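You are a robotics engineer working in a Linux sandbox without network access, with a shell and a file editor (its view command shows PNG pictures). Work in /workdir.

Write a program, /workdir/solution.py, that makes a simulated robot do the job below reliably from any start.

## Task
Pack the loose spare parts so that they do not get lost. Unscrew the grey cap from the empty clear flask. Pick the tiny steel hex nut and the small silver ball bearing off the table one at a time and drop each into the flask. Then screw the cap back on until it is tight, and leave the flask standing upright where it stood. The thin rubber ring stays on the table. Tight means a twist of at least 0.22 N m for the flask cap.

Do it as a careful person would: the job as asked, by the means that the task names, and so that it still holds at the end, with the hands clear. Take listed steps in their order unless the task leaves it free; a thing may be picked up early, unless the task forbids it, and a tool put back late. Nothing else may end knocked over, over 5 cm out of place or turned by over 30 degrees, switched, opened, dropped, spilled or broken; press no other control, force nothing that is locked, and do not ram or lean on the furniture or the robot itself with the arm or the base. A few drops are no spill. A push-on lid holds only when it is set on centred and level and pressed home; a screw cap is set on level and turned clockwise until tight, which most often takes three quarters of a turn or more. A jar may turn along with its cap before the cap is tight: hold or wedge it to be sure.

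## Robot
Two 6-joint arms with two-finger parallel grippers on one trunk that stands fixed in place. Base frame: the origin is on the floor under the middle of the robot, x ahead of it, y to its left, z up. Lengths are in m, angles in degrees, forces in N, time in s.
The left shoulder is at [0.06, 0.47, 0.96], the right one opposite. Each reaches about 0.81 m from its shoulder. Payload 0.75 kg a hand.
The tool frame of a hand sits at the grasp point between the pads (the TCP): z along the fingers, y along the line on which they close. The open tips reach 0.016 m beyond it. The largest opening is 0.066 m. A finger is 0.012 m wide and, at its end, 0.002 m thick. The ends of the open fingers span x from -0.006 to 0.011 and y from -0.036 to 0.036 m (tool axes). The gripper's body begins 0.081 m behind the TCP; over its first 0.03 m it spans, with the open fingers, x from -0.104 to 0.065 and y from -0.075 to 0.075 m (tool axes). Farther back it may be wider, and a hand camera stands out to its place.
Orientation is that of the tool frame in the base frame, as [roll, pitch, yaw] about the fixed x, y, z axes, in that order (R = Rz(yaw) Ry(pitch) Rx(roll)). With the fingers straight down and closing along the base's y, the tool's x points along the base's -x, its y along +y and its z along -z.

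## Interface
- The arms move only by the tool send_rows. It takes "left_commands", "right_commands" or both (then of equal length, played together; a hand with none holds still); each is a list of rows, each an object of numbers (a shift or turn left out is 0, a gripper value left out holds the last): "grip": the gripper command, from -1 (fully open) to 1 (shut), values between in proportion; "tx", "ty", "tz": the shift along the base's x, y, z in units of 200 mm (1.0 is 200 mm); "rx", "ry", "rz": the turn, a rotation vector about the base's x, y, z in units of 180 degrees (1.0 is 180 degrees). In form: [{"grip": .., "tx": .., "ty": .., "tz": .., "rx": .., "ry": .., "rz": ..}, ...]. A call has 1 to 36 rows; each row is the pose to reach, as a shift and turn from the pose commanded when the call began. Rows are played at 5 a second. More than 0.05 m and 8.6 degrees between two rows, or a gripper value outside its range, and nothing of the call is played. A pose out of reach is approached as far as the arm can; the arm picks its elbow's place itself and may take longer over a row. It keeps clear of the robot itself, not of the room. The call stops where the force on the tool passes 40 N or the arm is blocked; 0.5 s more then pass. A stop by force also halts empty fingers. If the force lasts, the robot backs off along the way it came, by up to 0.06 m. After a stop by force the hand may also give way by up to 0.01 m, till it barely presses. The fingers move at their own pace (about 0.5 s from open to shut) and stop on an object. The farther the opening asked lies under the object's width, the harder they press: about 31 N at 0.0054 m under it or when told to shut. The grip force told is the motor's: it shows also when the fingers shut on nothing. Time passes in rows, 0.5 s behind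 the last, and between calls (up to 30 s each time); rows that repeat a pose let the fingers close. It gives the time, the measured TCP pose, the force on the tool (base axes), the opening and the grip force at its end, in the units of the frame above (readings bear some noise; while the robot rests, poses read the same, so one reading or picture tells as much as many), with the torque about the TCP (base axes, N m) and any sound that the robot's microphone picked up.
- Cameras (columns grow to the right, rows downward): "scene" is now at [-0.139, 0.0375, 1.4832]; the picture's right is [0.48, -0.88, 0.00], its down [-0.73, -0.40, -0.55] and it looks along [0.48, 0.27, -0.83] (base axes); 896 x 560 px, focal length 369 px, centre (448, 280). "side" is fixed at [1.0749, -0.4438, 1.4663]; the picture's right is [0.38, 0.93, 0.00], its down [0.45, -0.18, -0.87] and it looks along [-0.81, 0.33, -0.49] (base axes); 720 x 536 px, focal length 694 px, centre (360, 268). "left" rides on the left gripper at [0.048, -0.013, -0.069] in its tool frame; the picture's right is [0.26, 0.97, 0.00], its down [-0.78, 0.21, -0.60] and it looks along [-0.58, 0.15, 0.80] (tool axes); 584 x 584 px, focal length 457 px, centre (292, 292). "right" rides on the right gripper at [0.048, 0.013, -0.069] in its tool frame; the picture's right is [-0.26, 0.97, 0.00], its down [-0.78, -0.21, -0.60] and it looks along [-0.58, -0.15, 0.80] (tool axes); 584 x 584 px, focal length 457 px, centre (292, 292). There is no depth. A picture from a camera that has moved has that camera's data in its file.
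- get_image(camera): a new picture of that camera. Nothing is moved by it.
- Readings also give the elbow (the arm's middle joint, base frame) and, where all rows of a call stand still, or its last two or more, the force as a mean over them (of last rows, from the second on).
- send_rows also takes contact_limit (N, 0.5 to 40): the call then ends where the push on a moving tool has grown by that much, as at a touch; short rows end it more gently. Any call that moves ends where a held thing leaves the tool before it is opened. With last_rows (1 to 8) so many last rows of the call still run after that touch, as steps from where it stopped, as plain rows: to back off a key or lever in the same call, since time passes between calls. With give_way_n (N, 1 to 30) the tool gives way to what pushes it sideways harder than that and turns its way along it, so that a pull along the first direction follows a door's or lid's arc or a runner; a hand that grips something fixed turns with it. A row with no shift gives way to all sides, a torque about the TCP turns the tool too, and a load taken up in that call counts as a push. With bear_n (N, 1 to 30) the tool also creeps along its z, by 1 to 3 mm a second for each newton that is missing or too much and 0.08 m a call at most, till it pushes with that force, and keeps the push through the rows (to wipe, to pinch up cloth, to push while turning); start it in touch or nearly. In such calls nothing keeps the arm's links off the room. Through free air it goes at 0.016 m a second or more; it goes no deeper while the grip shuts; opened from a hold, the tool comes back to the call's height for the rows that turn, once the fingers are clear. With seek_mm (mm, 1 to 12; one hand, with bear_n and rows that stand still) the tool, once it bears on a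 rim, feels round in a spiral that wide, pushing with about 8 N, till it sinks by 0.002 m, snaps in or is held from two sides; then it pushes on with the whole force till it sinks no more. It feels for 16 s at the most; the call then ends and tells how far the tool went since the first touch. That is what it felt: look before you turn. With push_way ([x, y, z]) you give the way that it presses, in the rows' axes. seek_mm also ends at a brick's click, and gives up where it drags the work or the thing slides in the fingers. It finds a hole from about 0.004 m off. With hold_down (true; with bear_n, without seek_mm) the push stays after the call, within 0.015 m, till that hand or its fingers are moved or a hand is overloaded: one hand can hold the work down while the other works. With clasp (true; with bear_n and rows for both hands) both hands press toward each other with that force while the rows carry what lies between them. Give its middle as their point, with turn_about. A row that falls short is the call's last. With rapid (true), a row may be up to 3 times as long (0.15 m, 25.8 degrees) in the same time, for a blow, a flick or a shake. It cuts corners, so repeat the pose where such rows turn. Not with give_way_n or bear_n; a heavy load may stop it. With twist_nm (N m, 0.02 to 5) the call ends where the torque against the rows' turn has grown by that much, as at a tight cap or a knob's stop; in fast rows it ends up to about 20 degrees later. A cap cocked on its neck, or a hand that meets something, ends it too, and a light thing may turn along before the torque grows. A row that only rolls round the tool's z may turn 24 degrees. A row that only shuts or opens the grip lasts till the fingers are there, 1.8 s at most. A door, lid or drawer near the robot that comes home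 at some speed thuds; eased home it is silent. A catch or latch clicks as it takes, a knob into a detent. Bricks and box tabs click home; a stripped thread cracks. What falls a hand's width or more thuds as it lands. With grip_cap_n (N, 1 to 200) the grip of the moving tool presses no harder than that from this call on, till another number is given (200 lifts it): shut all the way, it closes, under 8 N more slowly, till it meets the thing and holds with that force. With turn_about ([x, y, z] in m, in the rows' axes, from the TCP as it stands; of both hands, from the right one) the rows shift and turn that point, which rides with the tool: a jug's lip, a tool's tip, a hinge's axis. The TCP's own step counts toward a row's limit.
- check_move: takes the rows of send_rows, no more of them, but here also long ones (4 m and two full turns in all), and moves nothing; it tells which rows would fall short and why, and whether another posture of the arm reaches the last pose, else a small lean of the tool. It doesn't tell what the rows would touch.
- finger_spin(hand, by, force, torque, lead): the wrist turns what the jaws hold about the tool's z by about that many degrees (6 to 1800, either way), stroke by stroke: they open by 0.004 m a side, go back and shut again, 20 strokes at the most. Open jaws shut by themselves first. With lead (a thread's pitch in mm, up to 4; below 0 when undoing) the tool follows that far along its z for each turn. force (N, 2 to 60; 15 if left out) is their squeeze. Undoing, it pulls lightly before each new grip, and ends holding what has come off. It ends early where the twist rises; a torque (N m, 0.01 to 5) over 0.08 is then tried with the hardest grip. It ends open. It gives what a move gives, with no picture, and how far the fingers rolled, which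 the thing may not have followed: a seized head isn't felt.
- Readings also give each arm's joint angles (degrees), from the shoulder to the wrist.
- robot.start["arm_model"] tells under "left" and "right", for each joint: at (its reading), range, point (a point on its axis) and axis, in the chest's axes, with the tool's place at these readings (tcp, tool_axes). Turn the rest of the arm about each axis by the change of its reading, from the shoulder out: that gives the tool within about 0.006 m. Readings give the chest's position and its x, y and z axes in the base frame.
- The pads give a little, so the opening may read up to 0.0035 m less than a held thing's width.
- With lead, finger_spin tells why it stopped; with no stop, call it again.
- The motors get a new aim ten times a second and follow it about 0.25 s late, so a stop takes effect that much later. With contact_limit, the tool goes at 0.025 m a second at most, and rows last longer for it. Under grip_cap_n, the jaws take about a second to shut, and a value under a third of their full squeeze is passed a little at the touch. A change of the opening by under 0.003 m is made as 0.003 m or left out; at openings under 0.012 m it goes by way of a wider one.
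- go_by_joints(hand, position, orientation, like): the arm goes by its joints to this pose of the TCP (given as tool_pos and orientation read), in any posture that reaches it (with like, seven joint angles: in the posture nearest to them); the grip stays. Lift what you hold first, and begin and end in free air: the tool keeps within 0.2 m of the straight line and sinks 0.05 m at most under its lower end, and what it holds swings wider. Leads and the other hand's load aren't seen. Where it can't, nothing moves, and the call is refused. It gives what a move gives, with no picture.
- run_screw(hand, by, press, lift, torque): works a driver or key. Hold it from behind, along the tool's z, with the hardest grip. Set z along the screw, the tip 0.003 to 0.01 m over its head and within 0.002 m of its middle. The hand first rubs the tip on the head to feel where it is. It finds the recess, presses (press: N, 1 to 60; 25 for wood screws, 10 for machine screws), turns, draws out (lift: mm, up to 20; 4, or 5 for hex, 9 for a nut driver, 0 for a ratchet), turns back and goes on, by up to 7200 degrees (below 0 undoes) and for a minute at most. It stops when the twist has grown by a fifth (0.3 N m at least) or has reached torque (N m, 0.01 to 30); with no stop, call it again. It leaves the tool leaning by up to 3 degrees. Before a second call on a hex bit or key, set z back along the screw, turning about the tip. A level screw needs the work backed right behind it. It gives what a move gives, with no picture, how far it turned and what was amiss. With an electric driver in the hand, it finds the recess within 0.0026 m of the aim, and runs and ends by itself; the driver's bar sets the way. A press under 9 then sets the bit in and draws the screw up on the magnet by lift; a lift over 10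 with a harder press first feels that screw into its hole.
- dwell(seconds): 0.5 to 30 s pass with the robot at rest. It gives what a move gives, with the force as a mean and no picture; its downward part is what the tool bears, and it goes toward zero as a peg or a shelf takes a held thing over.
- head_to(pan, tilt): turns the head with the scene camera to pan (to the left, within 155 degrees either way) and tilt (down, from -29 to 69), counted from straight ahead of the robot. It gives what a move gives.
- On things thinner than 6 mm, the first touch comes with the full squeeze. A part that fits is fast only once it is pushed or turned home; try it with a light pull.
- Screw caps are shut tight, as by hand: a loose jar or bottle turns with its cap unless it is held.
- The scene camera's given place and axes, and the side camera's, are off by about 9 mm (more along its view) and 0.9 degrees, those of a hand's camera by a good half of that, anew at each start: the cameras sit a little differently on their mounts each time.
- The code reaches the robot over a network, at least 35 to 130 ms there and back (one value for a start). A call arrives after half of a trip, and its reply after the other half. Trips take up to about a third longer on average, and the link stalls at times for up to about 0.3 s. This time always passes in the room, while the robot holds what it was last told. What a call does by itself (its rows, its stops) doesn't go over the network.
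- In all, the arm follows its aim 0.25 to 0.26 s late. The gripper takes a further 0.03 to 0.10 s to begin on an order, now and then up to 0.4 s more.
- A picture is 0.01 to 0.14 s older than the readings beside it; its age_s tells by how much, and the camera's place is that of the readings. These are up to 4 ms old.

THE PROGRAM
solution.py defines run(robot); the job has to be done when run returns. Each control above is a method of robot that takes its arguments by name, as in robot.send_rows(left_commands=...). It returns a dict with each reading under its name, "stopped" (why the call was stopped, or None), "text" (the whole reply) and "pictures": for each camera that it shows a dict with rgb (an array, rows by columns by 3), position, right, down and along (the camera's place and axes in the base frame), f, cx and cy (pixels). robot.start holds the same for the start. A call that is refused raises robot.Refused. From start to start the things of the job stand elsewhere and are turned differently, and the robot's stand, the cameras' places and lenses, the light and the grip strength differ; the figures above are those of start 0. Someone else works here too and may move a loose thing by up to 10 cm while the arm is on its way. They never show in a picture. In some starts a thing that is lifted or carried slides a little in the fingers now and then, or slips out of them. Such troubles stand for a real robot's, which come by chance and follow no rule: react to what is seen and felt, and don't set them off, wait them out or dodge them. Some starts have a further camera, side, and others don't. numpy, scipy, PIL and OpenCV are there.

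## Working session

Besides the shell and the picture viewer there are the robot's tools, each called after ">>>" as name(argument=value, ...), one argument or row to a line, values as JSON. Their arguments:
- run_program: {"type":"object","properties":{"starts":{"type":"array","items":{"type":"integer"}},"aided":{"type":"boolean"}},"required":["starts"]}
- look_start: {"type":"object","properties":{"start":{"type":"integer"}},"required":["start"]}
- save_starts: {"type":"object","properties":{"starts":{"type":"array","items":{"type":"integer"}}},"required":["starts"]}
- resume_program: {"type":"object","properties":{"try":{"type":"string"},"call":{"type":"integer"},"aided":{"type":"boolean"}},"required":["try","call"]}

Start 0 reads:
time: 0.0
left_tool_pos: [0.2914, 0.2013, 1.1615]
left_orientation: [179.6, -0.3, 179.9]
left_wrist_force: [0.2, 0.5, 1.7]
left_wrist_torque: [0.03, 0.06, 0.01]
left_grip_width: 0.066
left_grasp_force: 0.1
left_joint angles: [49.2, 3.0, 0.0, 66.6, 0.1, 111.0, 49.1]
left_elbow: [0.109, 0.4131, 1.256]
right_tool_pos: [0.3006, -0.4701, 1.1585]
right_orientation: [-179.9, -0.3, -179.9]
right_wrist_force: [0.1, 0.0, 0.7]
right_wrist_torque: [-0.03, 0.08, -0.02]
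right_grip_width: 0.066
right_grasp_force: 0.0
right_joint angles: [0.0, -19.3, 0.0, 90.7, -0.1, 108.9, -0.1]
right_elbow: [0.017, -0.47, 1.2628]
chest position: [0.0, -0.0, 0.96]
chest axes: [[1.0, 0.0, 0.0], [0.0, 1.0, 0.0], [0.0, 0.0, 1.0]]
head pan, tilt: [28.9, 56.5]
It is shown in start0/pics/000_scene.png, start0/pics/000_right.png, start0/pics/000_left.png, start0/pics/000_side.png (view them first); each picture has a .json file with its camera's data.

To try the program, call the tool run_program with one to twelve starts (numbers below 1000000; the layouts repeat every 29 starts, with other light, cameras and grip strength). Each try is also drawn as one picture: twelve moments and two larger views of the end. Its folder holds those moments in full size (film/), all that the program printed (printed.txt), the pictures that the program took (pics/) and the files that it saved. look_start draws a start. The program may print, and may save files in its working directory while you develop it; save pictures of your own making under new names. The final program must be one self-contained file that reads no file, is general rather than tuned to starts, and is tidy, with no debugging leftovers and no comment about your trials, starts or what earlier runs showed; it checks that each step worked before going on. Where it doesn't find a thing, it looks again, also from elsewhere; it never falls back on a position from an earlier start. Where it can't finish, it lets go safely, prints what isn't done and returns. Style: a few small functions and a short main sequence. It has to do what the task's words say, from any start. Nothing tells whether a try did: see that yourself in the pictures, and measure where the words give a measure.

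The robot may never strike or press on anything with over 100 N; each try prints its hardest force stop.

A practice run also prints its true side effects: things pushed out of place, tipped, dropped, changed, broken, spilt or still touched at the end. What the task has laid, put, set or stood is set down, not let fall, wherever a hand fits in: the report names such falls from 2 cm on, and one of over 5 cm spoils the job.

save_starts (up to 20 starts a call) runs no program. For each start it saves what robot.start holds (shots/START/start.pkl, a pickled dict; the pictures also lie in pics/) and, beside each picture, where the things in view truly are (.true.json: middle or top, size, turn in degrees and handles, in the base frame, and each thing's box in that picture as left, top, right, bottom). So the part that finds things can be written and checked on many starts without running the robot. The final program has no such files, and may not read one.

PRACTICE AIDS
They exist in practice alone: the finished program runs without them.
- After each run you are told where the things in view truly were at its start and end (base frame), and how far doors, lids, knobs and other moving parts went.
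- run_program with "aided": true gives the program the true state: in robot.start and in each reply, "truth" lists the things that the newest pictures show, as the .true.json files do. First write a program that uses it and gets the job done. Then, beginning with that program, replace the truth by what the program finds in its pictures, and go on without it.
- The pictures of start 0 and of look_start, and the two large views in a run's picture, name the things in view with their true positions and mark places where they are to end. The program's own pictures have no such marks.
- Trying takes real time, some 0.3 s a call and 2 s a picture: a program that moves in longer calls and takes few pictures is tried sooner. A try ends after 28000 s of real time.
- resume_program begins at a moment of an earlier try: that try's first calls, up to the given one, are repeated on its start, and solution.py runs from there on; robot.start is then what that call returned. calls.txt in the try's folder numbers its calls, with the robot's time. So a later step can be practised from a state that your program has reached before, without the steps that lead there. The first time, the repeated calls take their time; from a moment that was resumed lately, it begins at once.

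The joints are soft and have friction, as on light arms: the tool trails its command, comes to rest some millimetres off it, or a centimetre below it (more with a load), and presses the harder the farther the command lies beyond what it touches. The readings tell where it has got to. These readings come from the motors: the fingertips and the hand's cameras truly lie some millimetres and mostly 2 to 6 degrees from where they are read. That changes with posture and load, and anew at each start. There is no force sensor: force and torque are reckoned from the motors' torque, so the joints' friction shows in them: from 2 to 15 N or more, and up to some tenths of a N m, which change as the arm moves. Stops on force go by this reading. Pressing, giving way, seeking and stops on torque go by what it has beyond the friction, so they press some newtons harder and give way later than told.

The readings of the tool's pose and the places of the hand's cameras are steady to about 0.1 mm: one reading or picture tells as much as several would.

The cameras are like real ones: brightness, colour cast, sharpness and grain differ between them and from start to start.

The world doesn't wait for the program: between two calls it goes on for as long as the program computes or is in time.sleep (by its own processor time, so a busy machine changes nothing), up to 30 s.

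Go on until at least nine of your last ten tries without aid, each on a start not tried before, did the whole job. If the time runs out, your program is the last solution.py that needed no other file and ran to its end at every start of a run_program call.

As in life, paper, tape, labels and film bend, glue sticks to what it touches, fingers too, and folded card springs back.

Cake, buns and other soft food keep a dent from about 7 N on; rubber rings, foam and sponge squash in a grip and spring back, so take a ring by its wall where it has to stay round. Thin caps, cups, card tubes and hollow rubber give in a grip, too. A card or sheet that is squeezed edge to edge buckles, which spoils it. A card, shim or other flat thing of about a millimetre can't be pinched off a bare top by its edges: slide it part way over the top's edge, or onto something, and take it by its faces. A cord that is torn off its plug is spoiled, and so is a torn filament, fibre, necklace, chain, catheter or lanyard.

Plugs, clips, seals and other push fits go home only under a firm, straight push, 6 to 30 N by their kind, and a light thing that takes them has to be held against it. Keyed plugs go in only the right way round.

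```bash
cd /workdir; ls -laR . | head -50; for f in start0/pics/*.json; do echo $f; cat $f; echo; done; nproc; free -g; python3 -V
```

```text
.:
total 16
drwxr-xr-x  4 agent agent 4096 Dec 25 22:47 .
drwxr-xr-x 22 root  root  4096 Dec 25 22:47 ..
drwxr-xr-x  2 agent agent 4096 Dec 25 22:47 pics
drwxr-xr-x  3 agent agent 4096 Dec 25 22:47 start0

./pics:
total 8
drwxr-xr-x 2 agent agent 4096 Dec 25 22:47 .
drwxr-xr-x 4 agent agent 4096 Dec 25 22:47 ..

./start0:
total 12
drwxr-xr-x 3 agent agent 4096 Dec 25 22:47 .
drwxr-xr-x 4 agent agent 4096 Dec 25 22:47 ..
drwxr-xr-x 2 agent agent 4096 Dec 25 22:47 pics

./start0/pics:
total 1728
drwxr-xr-x 2 agent agent   4096 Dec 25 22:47 .
drwxr-xr-x 3 agent agent   4096 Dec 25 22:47 ..
-rw-r--r-- 1 agent agent    195 Jan  1  1970 000_left.json
-rw-r--r-- 1 agent agent 385128 Jan  1  1970 000_left.png
-rw-r--r-- 1 agent agent    199 Jan  1  1970 000_right.json
-rw-r--r-- 1 agent agent 338588 Jan  1  1970 000_right.png
-rw-r--r-- 1 agent agent    197 Jan  1  1970 000_scene.json
-rw-r--r-- 1 agent agent 611768 Jan  1  1970 000_scene.png
-rw-r--r-- 1 agent agent    197 Jan  1  1970 000_side.json
-rw-r--r-- 1 agent agent 399058 Jan  1  1970 000_side.png
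start0/pics/000_left.json
{"position": [0.2442, 0.1885, 1.2302], "right": [-0.2554, 0.9668, 0.0062], "down": [0.78, 0.2022, 0.5923], "along": [0.5713, 0.156, -0.8057], "f": 456.9, "cx": 292.0, "cy": 292.0, "age_s": 0.045}
start0/pics/000_right.json
{"position": [0.2532, -0.4571, 1.2279], "right": [0.254, 0.9672, -0.0044], "down": [0.7796, -0.202, 0.5926], "along": [0.5724, -0.1539, -0.8054], "f": 456.9, "cx": 292.0, "cy": 292.0, "age_s": 0.025}
start0/pics/000_scene.json
{"position": [-0.139, 0.0375, 1.4832], "right": [0.4834, -0.8754, 0.0], "down": [-0.7297, -0.4029, -0.5524], "along": [0.4836, 0.267, -0.8336], "f": 369.1, "cx": 448.0, "cy": 280.0, "age_s": 0.023}
start0/pics/000_side.json
{"position": [1.0749, -0.4438, 1.4663], "right": [0.3752, 0.927, 0.0], "down": [0.4508, -0.1825, -0.8738], "along": [-0.8099, 0.3278, -0.4864], "f": 694.5, "cx": 360.0, "cy": 268.0, "age_s": 0.074}
2
               total        used        free      shared  buff/cache   available
Mem:               3           0           3           0           0           3
Swap:              0           0           0
Python 3.13.15
```

View /workdir/start0/pics/000_scene.png

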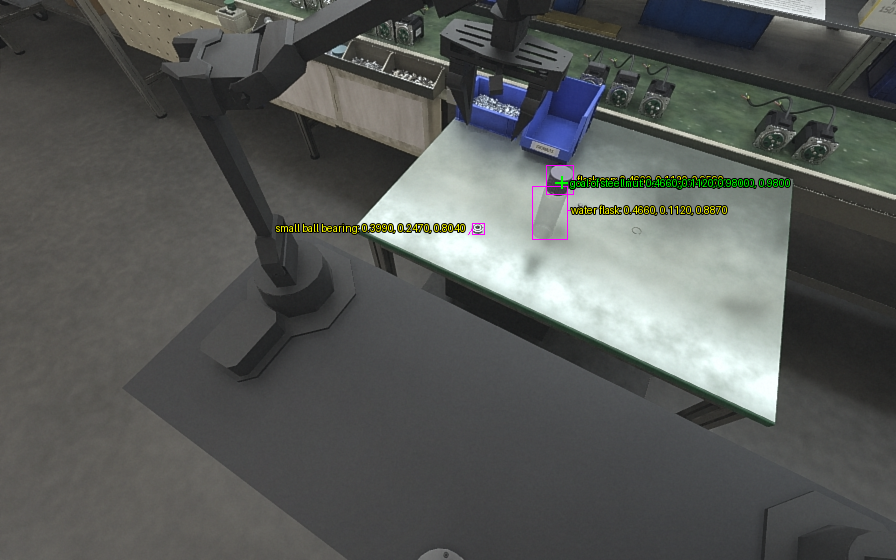

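View /workdir/start0/pics/000_right.png

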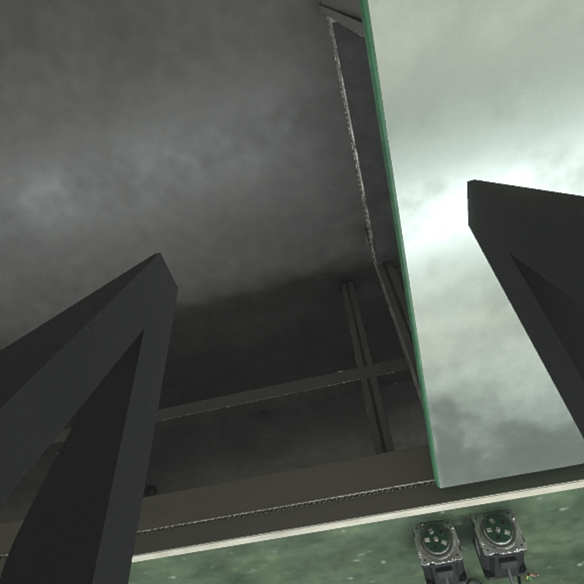

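View /workdir/start0/pics/000_left.png

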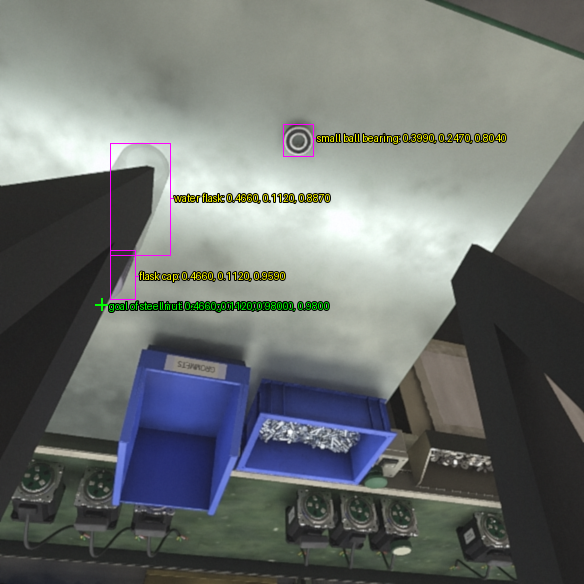

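View /workdir/start0/pics/000_side.png

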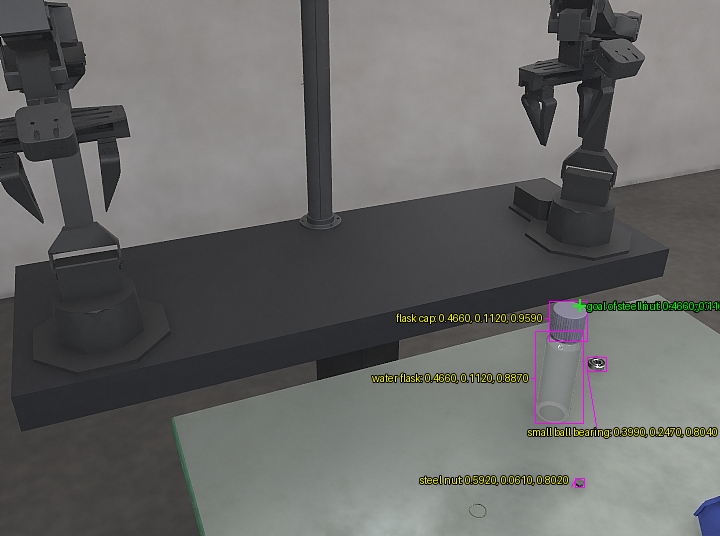

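>>> save_starts(
  starts=[0,1,2,3,4,5,6,7,8,9,10,11,12,13,14,15,16,17,18,19],
)

```text
shots/0: start.pkl, pics/000_scene.true.json, pics/000_right.true.json, pics/000_left.true.json, pics/000_side.true.json
shots/1: start.pkl, pics/000_scene.true.json, pics/000_right.true.json, pics/000_left.true.json, pics/000_side.true.json
shots/2: start.pkl, pics/000_scene.true.json, pics/000_right.true.json, pics/000_left.true.json, pics/000_side.true.json
shots/3: start.pkl, pics/000_scene.true.json, pics/000_right.true.json, pics/000_left.true.json, pics/000_side.true.json
shots/4: start.pkl, pics/000_scene.true.json, pics/000_right.true.json, pics/000_left.true.json, pics/000_side.true.json
shots/5: start.pkl, pics/000_scene.true.json, pics/000_right.true.json, pics/000_left.true.json, pics/000_side.true.json
shots/6: start.pkl, pics/000_scene.true.json, pics/000_right.true.json, pics/000_left.true.json, pics/000_side.true.json
shots/7: start.pkl, pics/000_scene.true.json, pics/000_right.true.json, pics/000_left.true.json, pics/000_side.true.json
shots/8: start.pkl, pics/000_scene.true.json, pics/000_right.true.json, pics/000_left.true.json, pics/000_side.true.json
shots/9: start.pkl, pics/000_scene.true.json, pics/000_right.true.json, pics/000_left.true.json, pics/000_side.true.json
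shots/10: start.pkl, pics/000_scene.true.json, pics/000_right.true.json, pics/000_left.true.json, pics/000_side.true.json
shots/11: start.pkl, pics/000_scene.true.json, pics/000_right.true.json, pics/000_left.true.json, pics/000_side.true.json
shots/12: start.pkl, pics/000_scene.true.json, pics/000_right.true.json, pics/000_left.true.json, pics/000_side.true.json
shots/13: start.pkl, pics/000_scene.true.json, pics/000_right.true.json, pics/000_left.true.json, pics/000_side.true.json
shots/14: start.pkl, pics/000_scene.true.json, pics/000_right.true.json, pics/000_left.true.json, pics/000_side.true.json
shots/15: start.pkl, pics/000_scene.true.json, pics/000_right.true.json, pics/000_left.true.json, pics/000_side.true.json
shots/16: start.pkl, pics/000_scene.true.json, pics/000_right.true.json, pics/000_left.true.json, pics/000_side.true.json
shots/17: start.pkl, pics/000_scene.true.json, pics/000_right.true.json, pics/000_left.true.json, pics/000_side.true.json
shots/18: start.pkl, pics/000_scene.true.json, pics/000_right.true.json, pics/000_left.true.json, pics/000_side.true.json
shots/19: start.pkl, pics/000_scene.true.json, pics/000_right.true.json, pics/000_left.true.json, pics/000_side.true.json
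```

>>> save_starts(
  starts=[20,21,22,23,24,25,26,27,28,29,30,31,32,33,34,35,36,37,38,39],
)

```text
shots/20: start.pkl, pics/000_scene.true.json, pics/000_right.true.json, pics/000_left.true.json, pics/000_side.true.json
shots/21: start.pkl, pics/000_scene.true.json, pics/000_right.true.json, pics/000_left.true.json, pics/000_side.true.json
shots/22: start.pkl, pics/000_scene.true.json, pics/000_right.true.json, pics/000_left.true.json, pics/000_side.true.json
shots/23: start.pkl, pics/000_scene.true.json, pics/000_right.true.json, pics/000_left.true.json, pics/000_side.true.json
shots/24: start.pkl, pics/000_scene.true.json, pics/000_right.true.json, pics/000_left.true.json, pics/000_side.true.json
shots/25: start.pkl, pics/000_scene.true.json, pics/000_right.true.json, pics/000_left.true.json, pics/000_side.true.json
shots/26: start.pkl, pics/000_scene.true.json, pics/000_right.true.json, pics/000_left.true.json, pics/000_side.true.json
shots/27: start.pkl, pics/000_scene.true.json, pics/000_right.true.json, pics/000_left.true.json, pics/000_side.true.json
shots/28: start.pkl, pics/000_scene.true.json, pics/000_right.true.json, pics/000_left.true.json, pics/000_side.true.json
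shots/29: start.pkl, pics/000_scene.true.json, pics/000_right.true.json, pics/000_left.true.json, pics/000_side.true.json
shots/30: start.pkl, pics/000_scene.true.json, pics/000_right.true.json, pics/000_left.true.json, pics/000_side.true.json
shots/31: start.pkl, pics/000_scene.true.json, pics/000_right.true.json, pics/000_left.true.json, pics/000_side.true.json
shots/32: start.pkl, pics/000_scene.true.json, pics/000_right.true.json, pics/000_left.true.json, pics/000_side.true.json
shots/33: start.pkl, pics/000_scene.true.json, pics/000_right.true.json, pics/000_left.true.json, pics/000_side.true.json
shots/34: start.pkl, pics/000_scene.true.json, pics/000_right.true.json, pics/000_left.true.json, pics/000_side.true.json
shots/35: start.pkl, pics/000_scene.true.json, pics/000_right.true.json, pics/000_left.true.json, pics/000_side.true.json
shots/36: start.pkl, pics/000_scene.true.json, pics/000_right.true.json, pics/000_left.true.json, pics/000_side.true.json
shots/37: start.pkl, pics/000_scene.true.json, pics/000_right.true.json, pics/000_left.true.json, pics/000_side.true.json
shots/38: start.pkl, pics/000_scene.true.json, pics/000_right.true.json, pics/000_left.true.json, pics/000_side.true.json
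shots/39: start.pkl, pics/000_scene.true.json, pics/000_right.true.json, pics/000_left.true.json, pics/000_side.true.json
```

```bash
cd /workdir; ls shots/0 shots/0/pics; for f in shots/0/pics/*.true.json; do echo $f; cat $f; echo; done; python3 -c "
import pickle,pprint
s=pickle.load(open('shots/0/start.pkl','rb'))
for k,v in s.items():
    if k=='pictures':
        for c,p in v.items(): print(c,{a:(b if a!='rgb' else b.shape) for a,b in p.items()})
    else: print(k,':'); pprint.pprint(v,width=200)
"; pip list 2>/dev/null
```

```text
shots/0:
pics
start.pkl

shots/0/pics:
000_left.json
000_left.png
000_left.true.json
000_right.json
000_right.png
000_right.true.json
000_scene.json
000_scene.png
000_scene.true.json
000_side.json
000_side.png
000_side.true.json
shots/0/pics/000_left.true.json
{"time_s": 0.0, "things": [{"name": "water flask", "centre": [0.466, 0.112, 0.887], "size": [0.048, 0.048, 0.174], "yaw": -174.0, "tilt": 0, "foot_top_z": [0.8, 0.974], "box": [110, 143, 170, 255]}, {"name": "small ball bearing", "centre": [0.399, 0.247, 0.804], "size": [0.028, 0.028, 0.008], "yaw": -53.0, "tilt": 0, "foot_top_z": [0.8, 0.808], "box": [283, 124, 313, 156]}, {"name": "steel nut", "centre": [0.592, 0.061, 0.802], "size": [0.012, 0.01, 0.005], "yaw": 111.0, "tilt": 0, "foot_top_z": [0.8, 0.805]}, {"name": "flask cap", "centre": [0.466, 0.112, 0.959], "size": [0.044, 0.044, 0.036], "yaw": -174.0, "tilt": 0, "foot_top_z": [0.941, 0.977], "box": [110, 250, 135, 299]}]}
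shots/0/pics/000_right.true.json
{"time_s": 0.0, "things": [{"name": "water flask", "centre": [0.466, 0.112, 0.887], "size": [0.048, 0.048, 0.174], "yaw": -174.0, "tilt": 0, "foot_top_z": [0.8, 0.974]}, {"name": "small ball bearing", "centre": [0.399, 0.247, 0.804], "size": [0.028, 0.028, 0.008], "yaw": -53.0, "tilt": 0, "foot_top_z": [0.8, 0.808]}, {"name": "steel nut", "centre": [0.592, 0.061, 0.802], "size": [0.012, 0.01, 0.005], "yaw": 111.0, "tilt": 0, "foot_top_z": [0.8, 0.805]}, {"name": "flask cap", "centre": [0.466, 0.112, 0.959], "size": [0.044, 0.044, 0.036], "yaw": -174.0, "tilt": 0, "foot_top_z": [0.941, 0.977]}]}
shots/0/pics/000_scene.true.json
{"time_s": 0.0, "things": [{"name": "water flask", "centre": [0.466, 0.112, 0.887], "size": [0.048, 0.048, 0.174], "yaw": -174.0, "tilt": 0, "foot_top_z": [0.8, 0.974], "box": [532, 186, 567, 239]}, {"name": "small ball bearing", "centre": [0.399, 0.247, 0.804], "size": [0.028, 0.028, 0.008], "yaw": -53.0, "tilt": 0, "foot_top_z": [0.8, 0.808], "box": [472, 223, 484, 234]}, {"name": "steel nut", "centre": [0.592, 0.061, 0.802], "size": [0.012, 0.01, 0.005], "yaw": 111.0, "tilt": 0, "foot_top_z": [0.8, 0.805]}, {"name": "flask cap", "centre": [0.466, 0.112, 0.959], "size": [0.044, 0.044, 0.036], "yaw": -174.0, "tilt": 0, "foot_top_z": [0.941, 0.977], "box": [546, 165, 573, 194]}]}
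shots/0/pics/000_side.true.json
{"time_s": 0.0, "things": [{"name": "water flask", "centre": [0.466, 0.112, 0.887], "size": [0.048, 0.048, 0.174], "yaw": -174.0, "tilt": 0, "foot_top_z": [0.8, 0.974], "box": [535, 331, 583, 423]}, {"name": "small ball bearing", "centre": [0.399, 0.247, 0.804], "size": [0.028, 0.028, 0.008], "yaw": -53.0, "tilt": 0, "foot_top_z": [0.8, 0.808], "box": [587, 357, 606, 371]}, {"name": "steel nut", "centre": [0.592, 0.061, 0.802], "size": [0.012, 0.01, 0.005], "yaw": 111.0, "tilt": 0, "foot_top_z": [0.8, 0.805], "box": [575, 478, 584, 487]}, {"name": "flask cap", "centre": [0.466, 0.112, 0.959], "size": [0.044, 0.044, 0.036], "yaw": -174.0, "tilt": 0, "foot_top_z": [0.941, 0.977], "box": [549, 301, 587, 341]}]}
stopped :
None
text :
('time: 0.0\n'
 'left_tool_pos: [0.2914, 0.2013, 1.1615]\n'
 'left_orientation: [179.6, -0.3, 179.9]\n'
 'left_wrist_force: [0.2, 0.5, 1.7]\n'
 'left_wrist_torque: [0.03, 0.06, 0.01]\n'
 'left_grip_width: 0.066\n'
 'left_grasp_force: 0.1\n'
 'left_joint angles: [49.2, 3.0, 0.0, 66.6, 0.1, 111.0, 49.1]\n'
 'left_elbow: [0.109, 0.4131, 1.256]\n'
 'right_tool_pos: [0.3006, -0.4701, 1.1585]\n'
 'right_orientation: [-179.9, -0.3, -179.9]\n'
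 'right_wrist_force: [0.1, 0.0, 0.7]\n'
 'right_wrist_torque: [-0.03, 0.08, -0.02]\n'
 'right_grip_width: 0.066\n'
 'right_grasp_force: 0.0\n'
 'right_joint angles: [0.0, -19.3, 0.0, 90.7, -0.1, 108.9, -0.1]\n'
 'right_elbow: [0.017, -0.47, 1.2628]\n'
 'chest position: [0.0, -0.0, 0.96]\n'
 'chest axes: [[1.0, 0.0, 0.0], [0.0, 1.0, 0.0], [0.0, 0.0, 1.0]]\n'
 'head pan, tilt: [28.9, 56.5]')
time :
0.0
left_tool_pos :
[0.2914, 0.2013, 1.1615]
left_orientation :
[179.6, -0.3, 179.9]
left_wrist_force :
[0.2, 0.5, 1.7]
left_wrist_torque :
[0.03, 0.06, 0.01]
left_grip_width :
0.066
left_grasp_force :
0.1
left_joint angles :
[49.2, 3.0, 0.0, 66.6, 0.1, 111.0, 49.1]
left_elbow :
[0.109, 0.4131, 1.256]
right_tool_pos :
[0.3006, -0.4701, 1.1585]
right_orientation :
[-179.9, -0.3, -179.9]
right_wrist_force :
[0.1, 0.0, 0.7]
right_wrist_torque :
[-0.03, 0.08, -0.02]
right_grip_width :
0.066
right_grasp_force :
0.0
right_joint angles :
[0.0, -19.3, 0.0, 90.7, -0.1, 108.9, -0.1]
right_elbow :
[0.017, -0.47, 1.2628]
chest position :
[0.0, -0.0, 0.96]
chest axes :
[[1.0, 0.0, 0.0], [0.0, 1.0, 0.0], [0.0, 0.0, 1.0]]
head pan, tilt :
[28.9, 56.5]
scene {'position': array([-0.139 ,  0.0375,  1.4832]), 'right': array([ 0.4834, -0.8754,  0.    ]), 'down': array([-0.7297, -0.4029, -0.5524]), 'along': array([ 0.4836,  0.267 , -0.8336]), 'f': 369.1, 'cx': 448.0, 'cy': 280.0, 'age_s': 0.023, 'rgb': (560, 896, 3)}
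right {'position': array([ 0.2532, -0.4571,  1.2279]), 'right': array([ 0.254 ,  0.9672, -0.0044]), 'down': array([ 0.7796, -0.202 ,  0.5926]), 'along': array([ 0.5724, -0.1539, -0.8054]), 'f': 456.9, 'cx': 292.0, 'cy': 292.0, 'age_s': 0.025, 'rgb': (584, 584, 3)}
left {'position': array([0.2442, 0.1885, 1.2302]), 'right': array([-0.2554,  0.9668,  0.0062]), 'down': array([0.78  , 0.2022, 0.5923]), 'along': array([ 0.5713,  0.156 , -0.8057]), 'f': 456.9, 'cx': 292.0, 'cy': 292.0, 'age_s': 0.045, 'rgb': (584, 584, 3)}
side {'position': array([ 1.0749, -0.4438,  1.4663]), 'right': array([0.3752, 0.927 , 0.    ]), 'down': array([ 0.4508, -0.1825, -0.8738]), 'along': array([-0.8099,  0.3278, -0.4864]), 'f': 694.5, 'cx': 360.0, 'cy': 268.0, 'age_s': 0.074, 'rgb': (536, 720, 3)}
arm_model :
{'left': {'at': [49.22, 3.02, 0.0, 66.55, 0.06, 110.95, 49.15],
          'axis': [[0.0, 0.0, -1.0], [0.7573, 0.6531, 0.0], [0.0, 0.0, 0.0], [0.7573, 0.6531, 0.0], [-0.612, 0.7097, -0.349], [0.7575, 0.6528, -0.0011], [0.0068, -0.0063, 1.0]],
          'point': [[0.06, 0.47, -0.048], [0.06, 0.47, 0.0], [0.06, 0.47, 0.0], [0.1092, 0.413, 0.2964], [0.2316, 0.2711, 0.3663], [0.2928, 0.2001, 0.4012], [0.292, 0.2008, 0.2964]],
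          'range': [[-175.0, 175.0], [-104.0, 70.0], [0.0, 0.0], [2.0, 178.0], [-175.0, 175.0], [-105.0, 126.0], [-175.0, 175.0]],
          'slides': [False, False, False, False, False, False, False],
          'tcp': [0.2915, 0.2014, 0.2014],
          'tool_axes': [[-1.0, 0.0009, 0.006], [0.001, 1.0, 0.0063], [-0.006, 0.0063, -1.0]]},
 'right': {'at': [0.01, -19.26, 0.0, 90.73, -0.06, 108.86, -0.15],
           'axis': [[0.0, 0.0, 1.0], [-0.0002, 1.0, 0.0], [0.0, 0.0, 0.0], [-0.0002, 1.0, 0.0], [0.9481, 0.0002, 0.3179], [0.0001, 1.0, -0.001], [-0.0056, -0.001, -1.0]],
           'point': [[0.06, -0.47, -0.0481], [0.06, -0.47, 0.0], [0.06, -0.47, 0.0], [0.0173, -0.47, 0.3029], [0.2069, -0.47, 0.3664], [0.3017, -0.4699, 0.3982], [0.3011, -0.4701, 0.2935]],
           'range': [[-175.0, 175.0], [-104.0, 70.0], [0.0, 0.0], [2.0, 178.0], [-175.0, 175.0], [-105.0, 126.0], [-175.0, 175.0]],
           'slides': [False, False, False, False, False, False, False],
           'tcp': [0.3006, -0.4702, 0.1985],
           'tool_axes': [[-1.0, -0.0016, 0.0048], [-0.0016, 1.0, -0.001], [-0.0048, -0.001, -1.0]]}}
```

```bash
cd /workdir; python3 -c "
import pickle,json,glob
for i in range(40):
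    s=pickle.load(open(f'shots/{i}/start.pkl','rb'))
    t=json.load(open(f'shots/{i}/pics/000_scene.true.json'))['things']
    d={x['name']:x for x in t}
    print(i,list(s['pictures']),s['head pan, tilt'],s['left_tool_pos'],s['right_tool_pos'],s['chest position'], s['pictures']['scene']['position'], s['pictures']['scene']['f'],s['pictures']['left']['f'],s['pictures']['right']['f'])
    print('    ',' | '.join(f\"{k[-7:]} {v['centre']} {v['size']}\" for k,v in d.items()), d['water flask']['foot_top_z'])
"; python3 -c "
import cv2,scipy,numpy,PIL;print(cv2.__version__,scipy.__version__,numpy.__version__,PIL.__version__)
import importlib
for m in ['torch','sklearn','matplotlib','skimage','numba','mujoco','jax']:
    try: importlib.import_module(m); print(m,'ok')
    except Exception as e: print(m,'no')
"; which gcc g++ cc
```

```text
0 ['scene', 'right', 'left', 'side'] [28.9, 56.5] [0.2914, 0.2013, 1.1615] [0.3006, -0.4701, 1.1585] [0.0, -0.0, 0.96] [-0.139   0.0375  1.4832] 369.1 456.9 456.9
     r flask [0.466, 0.112, 0.887] [0.048, 0.048, 0.174] | bearing [0.399, 0.247, 0.804] [0.028, 0.028, 0.008] | eel nut [0.592, 0.061, 0.802] [0.012, 0.01, 0.005] | ask cap [0.466, 0.112, 0.959] [0.044, 0.044, 0.036] [0.8, 0.974]
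1 ['scene', 'right', 'left', 'side'] [9.0, 40.1] [0.3003, 0.4704, 1.1584] [0.2977, -0.1924, 1.1609] [-0.0001, 0.0001, 0.96] [-0.1134  0.0149  1.5079] 371.7 456.9 456.9
     r flask [0.361, -0.082, 0.887] [0.048, 0.048, 0.174] | bearing [0.439, 0.104, 0.804] [0.028, 0.028, 0.008] | eel nut [0.474, -0.184, 0.802] [0.012, 0.01, 0.005] | ask cap [0.361, -0.082, 0.959] [0.044, 0.044, 0.036] | o-ring [0.525, -0.3, 0.801] [0.022, 0.022, 0.002] [0.8, 0.974]
2 ['scene', 'right', 'left', 'side'] [23.5, 58.2] [0.2704, 0.1064, 1.1598] [0.2701, -0.1066, 1.1598] [0.0001, 0.0002, 0.9599] [-0.1378  0.0301  1.4808] 337.8 456.9 456.9
     r flask [0.486, 0.02, 0.887] [0.048, 0.048, 0.174] | bearing [0.422, 0.181, 0.804] [0.028, 0.028, 0.008] | eel nut [0.616, -0.118, 0.802] [0.012, 0.01, 0.005] | ask cap [0.486, 0.02, 0.959] [0.044, 0.044, 0.036] [0.8, 0.974]
3 ['scene', 'right', 'left', 'side'] [-4.2, 59.4] [0.2707, 0.1062, 1.1599] [0.3061, -0.1788, 1.1609] [0.0001, -0.0001, 0.9602] [-0.1334 -0.0054  1.4792] 353.7 456.9 456.9
     r flask [0.305, 0.009, 0.887] [0.048, 0.048, 0.174] | bearing [0.321, 0.111, 0.804] [0.028, 0.028, 0.008] | eel nut [0.419, -0.213, 0.802] [0.012, 0.01, 0.005] | ask cap [0.305, 0.009, 0.959] [0.044, 0.044, 0.036] | o-ring [0.486, -0.25, 0.801] [0.022, 0.022, 0.002] [0.8, 0.974]
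4 ['scene', 'right', 'left', 'side'] [16.6, 48.3] [0.2582, 0.1327, 1.161] [0.3005, -0.4702, 1.158] [0.0, -0.0001, 0.9602] [-0.1235  0.0249  1.4949] 374.8 456.9 456.9
     r flask [0.263, 0.017, 0.887] [0.048, 0.048, 0.174] | bearing [0.278, 0.235, 0.804] [0.028, 0.028, 0.008] | eel nut [0.35, -0.153, 0.802] [0.012, 0.01, 0.005] | ask cap [0.263, 0.017, 0.959] [0.044, 0.044, 0.036] [0.8, 0.974]
5 ['scene', 'right', 'left', 'side'] [-17.7, 44.8] [0.2785, 0.0823, 1.1601] [0.304, -0.1826, 1.1815] [-0.0, -0.0002, 0.96] [-0.1208 -0.0275  1.5003] 438.1 456.9 456.9
     r flask [0.604, -0.107, 0.887] [0.048, 0.048, 0.174] | bearing [0.512, 0.113, 0.804] [0.028, 0.028, 0.008] | eel nut [0.659, -0.201, 0.802] [0.012, 0.01, 0.005] | ask cap [0.604, -0.107, 0.959] [0.044, 0.044, 0.036] [0.8, 0.974]
6 ['scene', 'right', 'left', 'side'] [-16.3, 52.7] [0.3021, 0.1864, 1.1614] [0.3004, -0.4696, 1.1582] [-0.0001, -0.0, 0.9602] [-0.1282 -0.0231  1.4883] 360.2 456.9 456.9
     r flask [0.421, 0.093, 0.887] [0.048, 0.048, 0.174] | bearing [0.456, 0.207, 0.804] [0.028, 0.028, 0.008] | eel nut [0.511, -0.067, 0.802] [0.012, 0.01, 0.005] | ask cap [0.421, 0.093, 0.959] [0.044, 0.044, 0.036] [0.8, 0.974]
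7 ['scene', 'right', 'left', 'side'] [11.1, 51.2] [0.3001, 0.4698, 1.1579] [0.3032, -0.1841, 1.1603] [0.0001, 0.0001, 0.9601] [-0.1247  0.0161  1.4906] 386.5 456.9 456.9
     r flask [0.488, -0.111, 0.887] [0.048, 0.048, 0.174] | bearing [0.343, 0.007, 0.804] [0.028, 0.028, 0.008] | eel nut [0.55, -0.207, 0.802] [0.012, 0.01, 0.005] | ask cap [0.488, -0.111, 0.959] [0.044, 0.044, 0.036] [0.8, 0.974]
8 ['scene', 'right', 'left', 'side'] [12.8, 48.1] [0.2965, 0.2952, 1.1617] [0.3003, -0.4704, 1.1586] [-0.0, 0.0, 0.9599] [-0.1219  0.0193  1.4953] 333.8 456.9 456.9
     r flask [0.352, 0.183, 0.887] [0.048, 0.048, 0.174] | bearing [0.472, 0.201, 0.804] [0.028, 0.028, 0.008] | eel nut [0.497, -0.048, 0.802] [0.012, 0.01, 0.005] | ask cap [0.352, 0.183, 0.959] [0.044, 0.044, 0.036] [0.8, 0.974]
9 ['scene', 'right', 'left', 'side'] [29.2, 48.8] [0.2639, 0.3854, 1.1625] [0.3004, -0.4697, 1.1582] [-0.0001, -0.0, 0.96] [-0.1316  0.0423  1.4941] 452.0 456.9 456.9
     r flask [0.287, 0.209, 0.887] [0.048, 0.048, 0.174] | bearing [0.37, 0.299, 0.804] [0.028, 0.028, 0.008] | eel nut [0.458, -0.042, 0.802] [0.012, 0.01, 0.005] | ask cap [0.287, 0.209, 0.959] [0.044, 0.044, 0.036] [0.8, 0.974]
10 ['scene', 'right', 'left', 'side'] [20.9, 51.1] [0.3007, 0.4703, 1.159] [0.2595, -0.1304, 1.1612] [0.0001, -0.0, 0.9601] [-0.1285  0.03    1.4907] 398.1 456.9 456.9
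     r flask [0.31, -0.063, 0.887] [0.048, 0.048, 0.174] | bearing [0.349, 0.003, 0.804] [0.028, 0.028, 0.008] | eel nut [0.401, -0.087, 0.802] [0.012, 0.01, 0.005] | ask cap [0.31, -0.063, 0.959] [0.044, 0.044, 0.036] [0.8, 0.974]
11 ['scene', 'right', 'left', 'side'] [-8.1, 46.1] [0.2723, 0.1008, 1.1606] [0.3056, -0.1798, 1.1606] [0.0001, 0.0001, 0.96] [-0.1186 -0.0126  1.4982] 377.7 456.9 456.9
     r flask [0.525, -0.066, 0.887] [0.048, 0.048, 0.174] | bearing [0.554, 0.082, 0.804] [0.028, 0.028, 0.008] | eel nut [0.572, -0.169, 0.802] [0.012, 0.01, 0.005] | ask cap [0.525, -0.066, 0.959] [0.044, 0.044, 0.036] [0.8, 0.974]
12 ['scene', 'right', 'left', 'side'] [24.8, 60.1] [0.2631, 0.1215, 1.1606] [0.2782, -0.0828, 1.1597] [-0.0001, -0.0001, 0.9599] [-0.1408  0.0306  1.4784] 340.3 456.9 456.9
     r flask [0.359, 0.021, 0.887] [0.048, 0.048, 0.174] | bearing [0.362, 0.115, 0.804] [0.028, 0.028, 0.008] | eel nut [0.53, -0.064, 0.802] [0.012, 0.01, 0.005] | ask cap [0.359, 0.021, 0.959] [0.044, 0.044, 0.036] | o-ring [0.53, -0.149, 0.801] [0.022, 0.022, 0.002] [0.8, 0.974]
13 ['scene', 'right', 'left', 'side'] [-31.9, 64.0] [0.3003, 0.47, 1.1596] [0.2786, -0.2191, 1.1616] [0.0002, -0.0, 0.96] [-0.1497 -0.0357  1.4736] 429.0 456.9 456.9
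     r flask [0.265, -0.089, 0.887] [0.048, 0.048, 0.174] | bearing [0.245, 0.017, 0.804] [0.028, 0.028, 0.008] | eel nut [0.294, -0.206, 0.802] [0.012, 0.01, 0.005] | ask cap [0.265, -0.089, 0.959] [0.044, 0.044, 0.036] | o-ring [0.466, -0.3, 0.801] [0.022, 0.022, 0.002] [0.8, 0.974]
14 ['scene', 'right', 'left', 'side'] [24.0, 42.9] [0.2853, 0.2104, 1.1613] [0.3004, -0.47, 1.1583] [-0.0001, -0.0001, 0.96] [-0.1226  0.0376  1.5033] 358.6 456.9 456.9
     r flask [0.411, 0.133, 0.887] [0.048, 0.048, 0.174] | bearing [0.463, 0.239, 0.804] [0.028, 0.028, 0.008] | eel nut [0.501, -0.045, 0.802] [0.012, 0.01, 0.005] | ask cap [0.411, 0.133, 0.959] [0.044, 0.044, 0.036] [0.8, 0.974]
15 ['scene', 'right', 'left', 'side'] [9.6, 45.3] [0.2566, 0.1358, 1.1824] [0.2763, -0.0904, 1.1596] [-0.0, 0.0001, 0.9601] [-0.1182  0.0151  1.4995] 413.0 456.9 456.9
     r flask [0.327, 0.024, 0.887] [0.048, 0.048, 0.174] | bearing [0.468, 0.178, 0.804] [0.028, 0.028, 0.008] | eel nut [0.53, -0.155, 0.802] [0.012, 0.01, 0.005] | ask cap [0.327, 0.024, 0.959] [0.044, 0.044, 0.036] [0.8, 0.974]
16 ['scene', 'right', 'left', 'side'] [-4.7, 58.4] [0.2717, 0.1024, 1.16] [0.2736, -0.0973, 1.1603] [-0.0, 0.0, 0.9599] [-0.1322 -0.0061  1.4805] 341.6 456.9 456.9
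     r flask [0.337, -0.004, 0.887] [0.048, 0.048, 0.174] | bearing [0.293, 0.073, 0.804] [0.028, 0.028, 0.008] | eel nut [0.432, -0.116, 0.802] [0.012, 0.01, 0.005] | ask cap [0.337, -0.004, 0.959] [0.044, 0.044, 0.036] [0.8, 0.974]
17 ['scene', 'right', 'left', 'side'] [-7.2, 42.9] [0.2731, 0.0989, 1.1602] [0.2746, -0.0936, 1.1594] [-0.0, 0.0001, 0.9601] [-0.1154 -0.0115  1.5034] 415.0 456.9 456.9
     r flask [0.41, -0.027, 0.887] [0.048, 0.048, 0.174] | bearing [0.334, 0.208, 0.804] [0.028, 0.028, 0.008] | eel nut [0.466, -0.155, 0.802] [0.012, 0.01, 0.005] | ask cap [0.41, -0.027, 0.959] [0.044, 0.044, 0.036] [0.8, 0.974]
18 ['scene', 'right', 'left', 'side'] [-6.2, 49.0] [0.2876, 0.2075, 1.161] [0.3005, -0.4697, 1.158] [-0.0, -0.0001, 0.96] [-0.1212 -0.0092  1.4938] 401.9 456.9 456.9
     r flask [0.301, 0.095, 0.887] [0.048, 0.048, 0.174] | bearing [0.371, 0.252, 0.804] [0.028, 0.028, 0.008] | eel nut [0.555, -0.065, 0.802] [0.012, 0.01, 0.005] | ask cap [0.301, 0.095, 0.959] [0.044, 0.044, 0.036] [0.8, 0.974]
19 ['scene', 'right', 'left', 'side'] [-0.2, 48.5] [0.2652, 0.1192, 1.16] [0.3004, -0.4702, 1.158] [-0.0, -0.0001, 0.9599] [-1.2020e-01 -4.0000e-04  1.4946e+00] 434.5 456.9 456.9
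     r flask [0.45, 0.058, 0.887] [0.048, 0.048, 0.174] | bearing [0.365, 0.184, 0.804] [0.028, 0.028, 0.008] | eel nut [0.615, -0.08, 0.802] [0.012, 0.01, 0.005] | ask cap [0.45, 0.058, 0.959] [0.044, 0.044, 0.036] [0.8, 0.974]
20 ['scene', 'right', 'left', 'side'] [-22.2, 44.3] [0.3001, 0.4699, 1.1596] [0.2945, -0.1976, 1.1612] [-0.0001, 0.0, 0.9599] [-0.1228 -0.0344  1.5011] 460.6 456.9 456.9
     r flask [0.515, -0.11, 0.887] [0.048, 0.048, 0.174] | bearing [0.431, 0.052, 0.804] [0.028, 0.028, 0.008] | eel nut [0.637, -0.153, 0.802] [0.012, 0.01, 0.005] | ask cap [0.515, -0.11, 0.959] [0.044, 0.044, 0.036] [0.8, 0.974]
21 ['scene', 'right', 'left', 'side'] [25.1, 50.8] [0.278, 0.2206, 1.1616] [0.3006, -0.4702, 1.1583] [-0.0, 0.0001, 0.96] [-0.1307  0.0358  1.4911] 377.0 456.9 456.9
     r flask [0.468, 0.218, 0.887] [0.048, 0.048, 0.174] | bearing [0.393, 0.247, 0.804] [0.028, 0.028, 0.008] | eel nut [0.569, -0.063, 0.802] [0.012, 0.01, 0.005] | ask cap [0.468, 0.218, 0.959] [0.044, 0.044, 0.036] [0.8, 0.974]
22 ['scene', 'right', 'left', 'side'] [-13.2, 52.6] [0.2783, 0.0834, 1.1597] [0.2732, -0.0973, 1.1601] [-0.0001, 0.0001, 0.96] [-0.1269 -0.0188  1.4886] 388.3 456.9 456.9
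     r flask [0.521, 0.021, 0.887] [0.048, 0.048, 0.174] | bearing [0.525, 0.117, 0.804] [0.028, 0.028, 0.008] | eel nut [0.551, -0.283, 0.802] [0.012, 0.01, 0.005] | ask cap [0.521, 0.021, 0.959] [0.044, 0.044, 0.036] [0.8, 0.974]
23 ['scene', 'right', 'left', 'side'] [1.0, 44.9] [0.2654, 0.1171, 1.16] [0.2691, -0.1085, 1.1604] [0.0, 0.0002, 0.9602] [-1.1650e-01  1.5000e-03  1.5002e+00] 358.5 456.9 456.9
     r flask [0.502, 0.016, 0.887] [0.048, 0.048, 0.174] | bearing [0.478, 0.133, 0.804] [0.028, 0.028, 0.008] | eel nut [0.636, -0.138, 0.802] [0.012, 0.01, 0.005] | ask cap [0.502, 0.016, 0.959] [0.044, 0.044, 0.036] [0.8, 0.974]
24 ['scene', 'right', 'left', 'side'] [-7.9, 42.6] [0.2596, 0.1302, 1.1599] [0.2684, -0.1092, 1.1607] [-0.0, 0.0001, 0.96] [-0.1153 -0.0128  1.5038] 382.7 456.9 456.9
     r flask [0.413, 0.053, 0.887] [0.048, 0.048, 0.174] | bearing [0.397, 0.126, 0.804] [0.028, 0.028, 0.008] | eel nut [0.542, -0.165, 0.802] [0.012, 0.01, 0.005] | ask cap [0.413, 0.053, 0.959] [0.044, 0.044, 0.036] [0.8, 0.974]
25 ['scene', 'right', 'left', 'side'] [7.5, 36.1] [0.2948, 0.1971, 1.1616] [0.3009, -0.47, 1.158] [-0.0002, -0.0, 0.96] [-0.1101  0.0129  1.5147] 376.1 456.9 456.9
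     r flask [0.494, 0.162, 0.887] [0.048, 0.048, 0.174] | bearing [0.344, 0.208, 0.804] [0.028, 0.028, 0.008] | eel nut [0.61, -0.099, 0.802] [0.012, 0.01, 0.005] | ask cap [0.494, 0.162, 0.959] [0.044, 0.044, 0.036] [0.8, 0.974]
26 ['scene', 'right', 'left', 'side'] [-12.4, 38.5] [0.2729, 0.1, 1.1608] [0.2548, -0.1381, 1.1608] [-0.0002, 0.0001, 0.96] [-0.1133 -0.0206  1.5106] 395.2 456.9 456.9
     r flask [0.495, -0.039, 0.887] [0.048, 0.048, 0.174] | bearing [0.38, 0.103, 0.804] [0.028, 0.028, 0.008] | eel nut [0.564, -0.165, 0.802] [0.012, 0.01, 0.005] | ask cap [0.495, -0.039, 0.959] [0.044, 0.044, 0.036] [0.8, 0.974]
27 ['scene', 'right', 'left', 'side'] [-26.8, 50.2] [0.3006, 0.4699, 1.1578] [0.3038, -0.1825, 1.1603] [0.0001, 0.0001, 0.9601] [-0.1311 -0.0382  1.4921] 393.6 456.9 456.9
     r flask [0.345, -0.059, 0.887] [0.048, 0.048, 0.174] | bearing [0.298, 0.024, 0.804] [0.028, 0.028, 0.008] | eel nut [0.455, -0.206, 0.802] [0.012, 0.01, 0.005] | ask cap [0.345, -0.059, 0.959] [0.044, 0.044, 0.036] [0.8, 0.974]
28 ['scene', 'right', 'left', 'side'] [-16.9, 49.3] [0.2552, 0.1384, 1.1831] [0.2765, -0.0898, 1.1599] [-0.0001, 0.0001, 0.9599] [-0.1247 -0.025   1.4934] 345.9 456.9 456.9
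     r flask [0.428, -0.012, 0.887] [0.048, 0.048, 0.174] | bearing [0.484, 0.138, 0.804] [0.028, 0.028, 0.008] | eel nut [0.521, -0.094, 0.802] [0.012, 0.01, 0.005] | ask cap [0.428, -0.012, 0.959] [0.044, 0.044, 0.036] [0.8, 0.974]
29 ['scene', 'right', 'left', 'side'] [10.8, 36.2] [0.2885, 0.2057, 1.1617] [0.3006, -0.4703, 1.1585] [0.0001, 0.0001, 0.9601] [-0.111   0.0183  1.5145] 385.4 456.9 456.9
     r flask [0.466, 0.112, 0.887] [0.048, 0.048, 0.174] | bearing [0.399, 0.247, 0.804] [0.028, 0.028, 0.008] | eel nut [0.592, 0.061, 0.802] [0.012, 0.01, 0.005] | ask cap [0.466, 0.112, 0.959] [0.044, 0.044, 0.036] [0.8, 0.974]
30 ['scene', 'right', 'left', 'side'] [10.7, 56.6] [0.2824, 0.0741, 1.1596] [0.2572, -0.1343, 1.1603] [0.0, -0.0001, 0.96] [-0.131   0.0144  1.4828] 423.8 456.9 456.9
     r flask [0.361, -0.082, 0.887] [0.048, 0.048, 0.174] | bearing [0.439, 0.104, 0.804] [0.028, 0.028, 0.008] | eel nut [0.474, -0.184, 0.802] [0.012, 0.01, 0.005] | ask cap [0.361, -0.082, 0.959] [0.044, 0.044, 0.036] [0.8, 0.974]
31 ['scene', 'right', 'left', 'side'] [-6.4, 54.8] [0.2673, 0.113, 1.1599] [0.2677, -0.1125, 1.1605] [-0.0001, -0.0, 0.96] [-0.1278 -0.0088  1.4854] 375.1 456.9 456.9
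     r flask [0.486, 0.02, 0.887] [0.048, 0.048, 0.174] | bearing [0.422, 0.181, 0.804] [0.028, 0.028, 0.008] | eel nut [0.616, -0.118, 0.802] [0.012, 0.01, 0.005] | ask cap [0.486, 0.02, 0.959] [0.044, 0.044, 0.036] [0.8, 0.974]
32 ['scene', 'right', 'left', 'side'] [15.3, 55.1] [0.2701, 0.1073, 1.1599] [0.3071, -0.1771, 1.1609] [-0.0, -0.0, 0.9599] [-0.1306  0.021   1.485 ] 357.1 456.9 456.9
     r flask [0.305, 0.009, 0.887] [0.048, 0.048, 0.174] | bearing [0.321, 0.111, 0.804] [0.028, 0.028, 0.008] | eel nut [0.419, -0.213, 0.802] [0.012, 0.01, 0.005] | ask cap [0.305, 0.009, 0.959] [0.044, 0.044, 0.036] | o-ring [0.486, -0.25, 0.801] [0.022, 0.022, 0.002] [0.8, 0.974]
33 ['scene', 'right', 'left', 'side'] [-5.1, 62.1] [0.3014, 0.1866, 1.1606] [0.3006, -0.4702, 1.1579] [0.0, 0.0, 0.9599] [-0.1371 -0.0062  1.4758] 387.3 456.9 456.9
     r flask [0.263, 0.017, 0.887] [0.048, 0.048, 0.174] | bearing [0.278, 0.235, 0.804] [0.028, 0.028, 0.008] | eel nut [0.35, -0.153, 0.802] [0.012, 0.01, 0.005] | ask cap [0.263, 0.017, 0.959] [0.044, 0.044, 0.036] [0.8, 0.974]
34 ['scene', 'right', 'left', 'side'] [-19.9, 41.1] [0.2724, 0.1014, 1.1601] [0.291, -0.2023, 1.161] [-0.0002, 0.0003, 0.9601] [-0.1187 -0.0321  1.5063] 388.1 456.9 456.9
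     r flask [0.604, -0.107, 0.887] [0.048, 0.048, 0.174] | bearing [0.512, 0.113, 0.804] [0.028, 0.028, 0.008] | eel nut [0.659, -0.201, 0.802] [0.012, 0.01, 0.005] | ask cap [0.604, -0.107, 0.959] [0.044, 0.044, 0.036] [0.8, 0.974]
35 ['scene', 'right', 'left', 'side'] [21.1, 39.8] [0.2554, 0.1378, 1.1612] [0.3004, -0.4697, 1.1582] [-0.0001, 0.0001, 0.96] [-0.1184  0.0342  1.5085] 426.8 456.9 456.9
     r flask [0.421, 0.093, 0.887] [0.048, 0.048, 0.174] | bearing [0.456, 0.207, 0.804] [0.028, 0.028, 0.008] | eel nut [0.511, -0.067, 0.802] [0.012, 0.01, 0.005] | ask cap [0.421, 0.093, 0.959] [0.044, 0.044, 0.036] [0.8, 0.974]
36 ['scene', 'right', 'left', 'side'] [-10.2, 49.5] [0.3003, 0.4697, 1.1579] [0.2958, -0.1953, 1.1607] [-0.0002, -0.0001, 0.96] [-0.1225 -0.0152  1.4931] 427.8 456.9 456.9
     r flask [0.488, -0.111, 0.887] [0.048, 0.048, 0.174] | bearing [0.343, 0.007, 0.804] [0.028, 0.028, 0.008] | eel nut [0.55, -0.207, 0.802] [0.012, 0.01, 0.005] | ask cap [0.488, -0.111, 0.959] [0.044, 0.044, 0.036] [0.8, 0.974]
37 ['scene', 'right', 'left', 'side'] [0.5, 51.2] [0.2814, 0.215, 1.1614] [0.3003, -0.4706, 1.1587] [-0.0001, -0.0001, 0.9601] [-1.2310e-01  7.0000e-04  1.4906e+00] 367.6 456.9 456.9
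     r flask [0.352, 0.183, 0.887] [0.048, 0.048, 0.174] | bearing [0.472, 0.201, 0.804] [0.028, 0.028, 0.008] | eel nut [0.497, -0.048, 0.802] [0.012, 0.01, 0.005] | ask cap [0.352, 0.183, 0.959] [0.044, 0.044, 0.036] [0.8, 0.974]
38 ['scene', 'right', 'left', 'side'] [23.3, 48.3] [0.2926, 0.3963, 1.1621] [0.3005, -0.4697, 1.1582] [-0.0, -0.0001, 0.9598] [-0.1271  0.0343  1.4949] 449.2 456.9 456.9
     r flask [0.287, 0.209, 0.887] [0.048, 0.048, 0.174] | bearing [0.37, 0.299, 0.804] [0.028, 0.028, 0.008] | eel nut [0.458, -0.042, 0.802] [0.012, 0.01, 0.005] | ask cap [0.287, 0.209, 0.959] [0.044, 0.044, 0.036] [0.8, 0.974]
39 ['scene', 'right', 'left', 'side'] [-26.5, 49.4] [0.3, 0.4703, 1.1585] [0.3021, -0.1857, 1.1613] [0.0001, -0.0, 0.9598] [-0.1302 -0.0383  1.4932] 398.1 456.9 456.9
     r flask [0.31, -0.063, 0.887] [0.048, 0.048, 0.174] | bearing [0.349, 0.003, 0.804] [0.028, 0.028, 0.008] | eel nut [0.401, -0.087, 0.802] [0.012, 0.01, 0.005] | ask cap [0.31, -0.063, 0.959] [0.044, 0.044, 0.036] | o-ring [0.486, -0.3, 0.801] [0.022, 0.022, 0.002] [0.8, 0.974]
4.12.0 1.16.1 2.3.5 12.3.0
torch no
sklearn no
matplotlib no
skimage no
numba no
mujoco ok
jax nowhich: no gcc in (/usr/local/sbin:/usr/local/bin:/usr/sbin:/usr/bin:/sbin:/bin)
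which: no g++ in (/usr/local/sbin:/usr/local/bin:/usr/sbin:/usr/bin:/sbin:/bin)
which: no cc in (/usr/local/sbin:/usr/local/bin:/usr/sbin:/usr/bin:/sbin:/bin)
```

```bash
cd /workdir; mkdir -p v; python3 -c "
import cv2,numpy as np
for k in range(5):
    ims=[cv2.imread(f'shots/{i}/pics/000_scene.png') for i in range(k*6,k*6+6)]
    for j,im in enumerate(ims): cv2.putText(im,str(k*6+j),(10,40),0,1.2,(0,255,255),2)
    m=np.vstack([np.hstack(ims[r*2:r*2+2]) for r in range(3)])
    cv2.imwrite(f'v/sc{k}.png',m)
"
```

```text
(no output)
```

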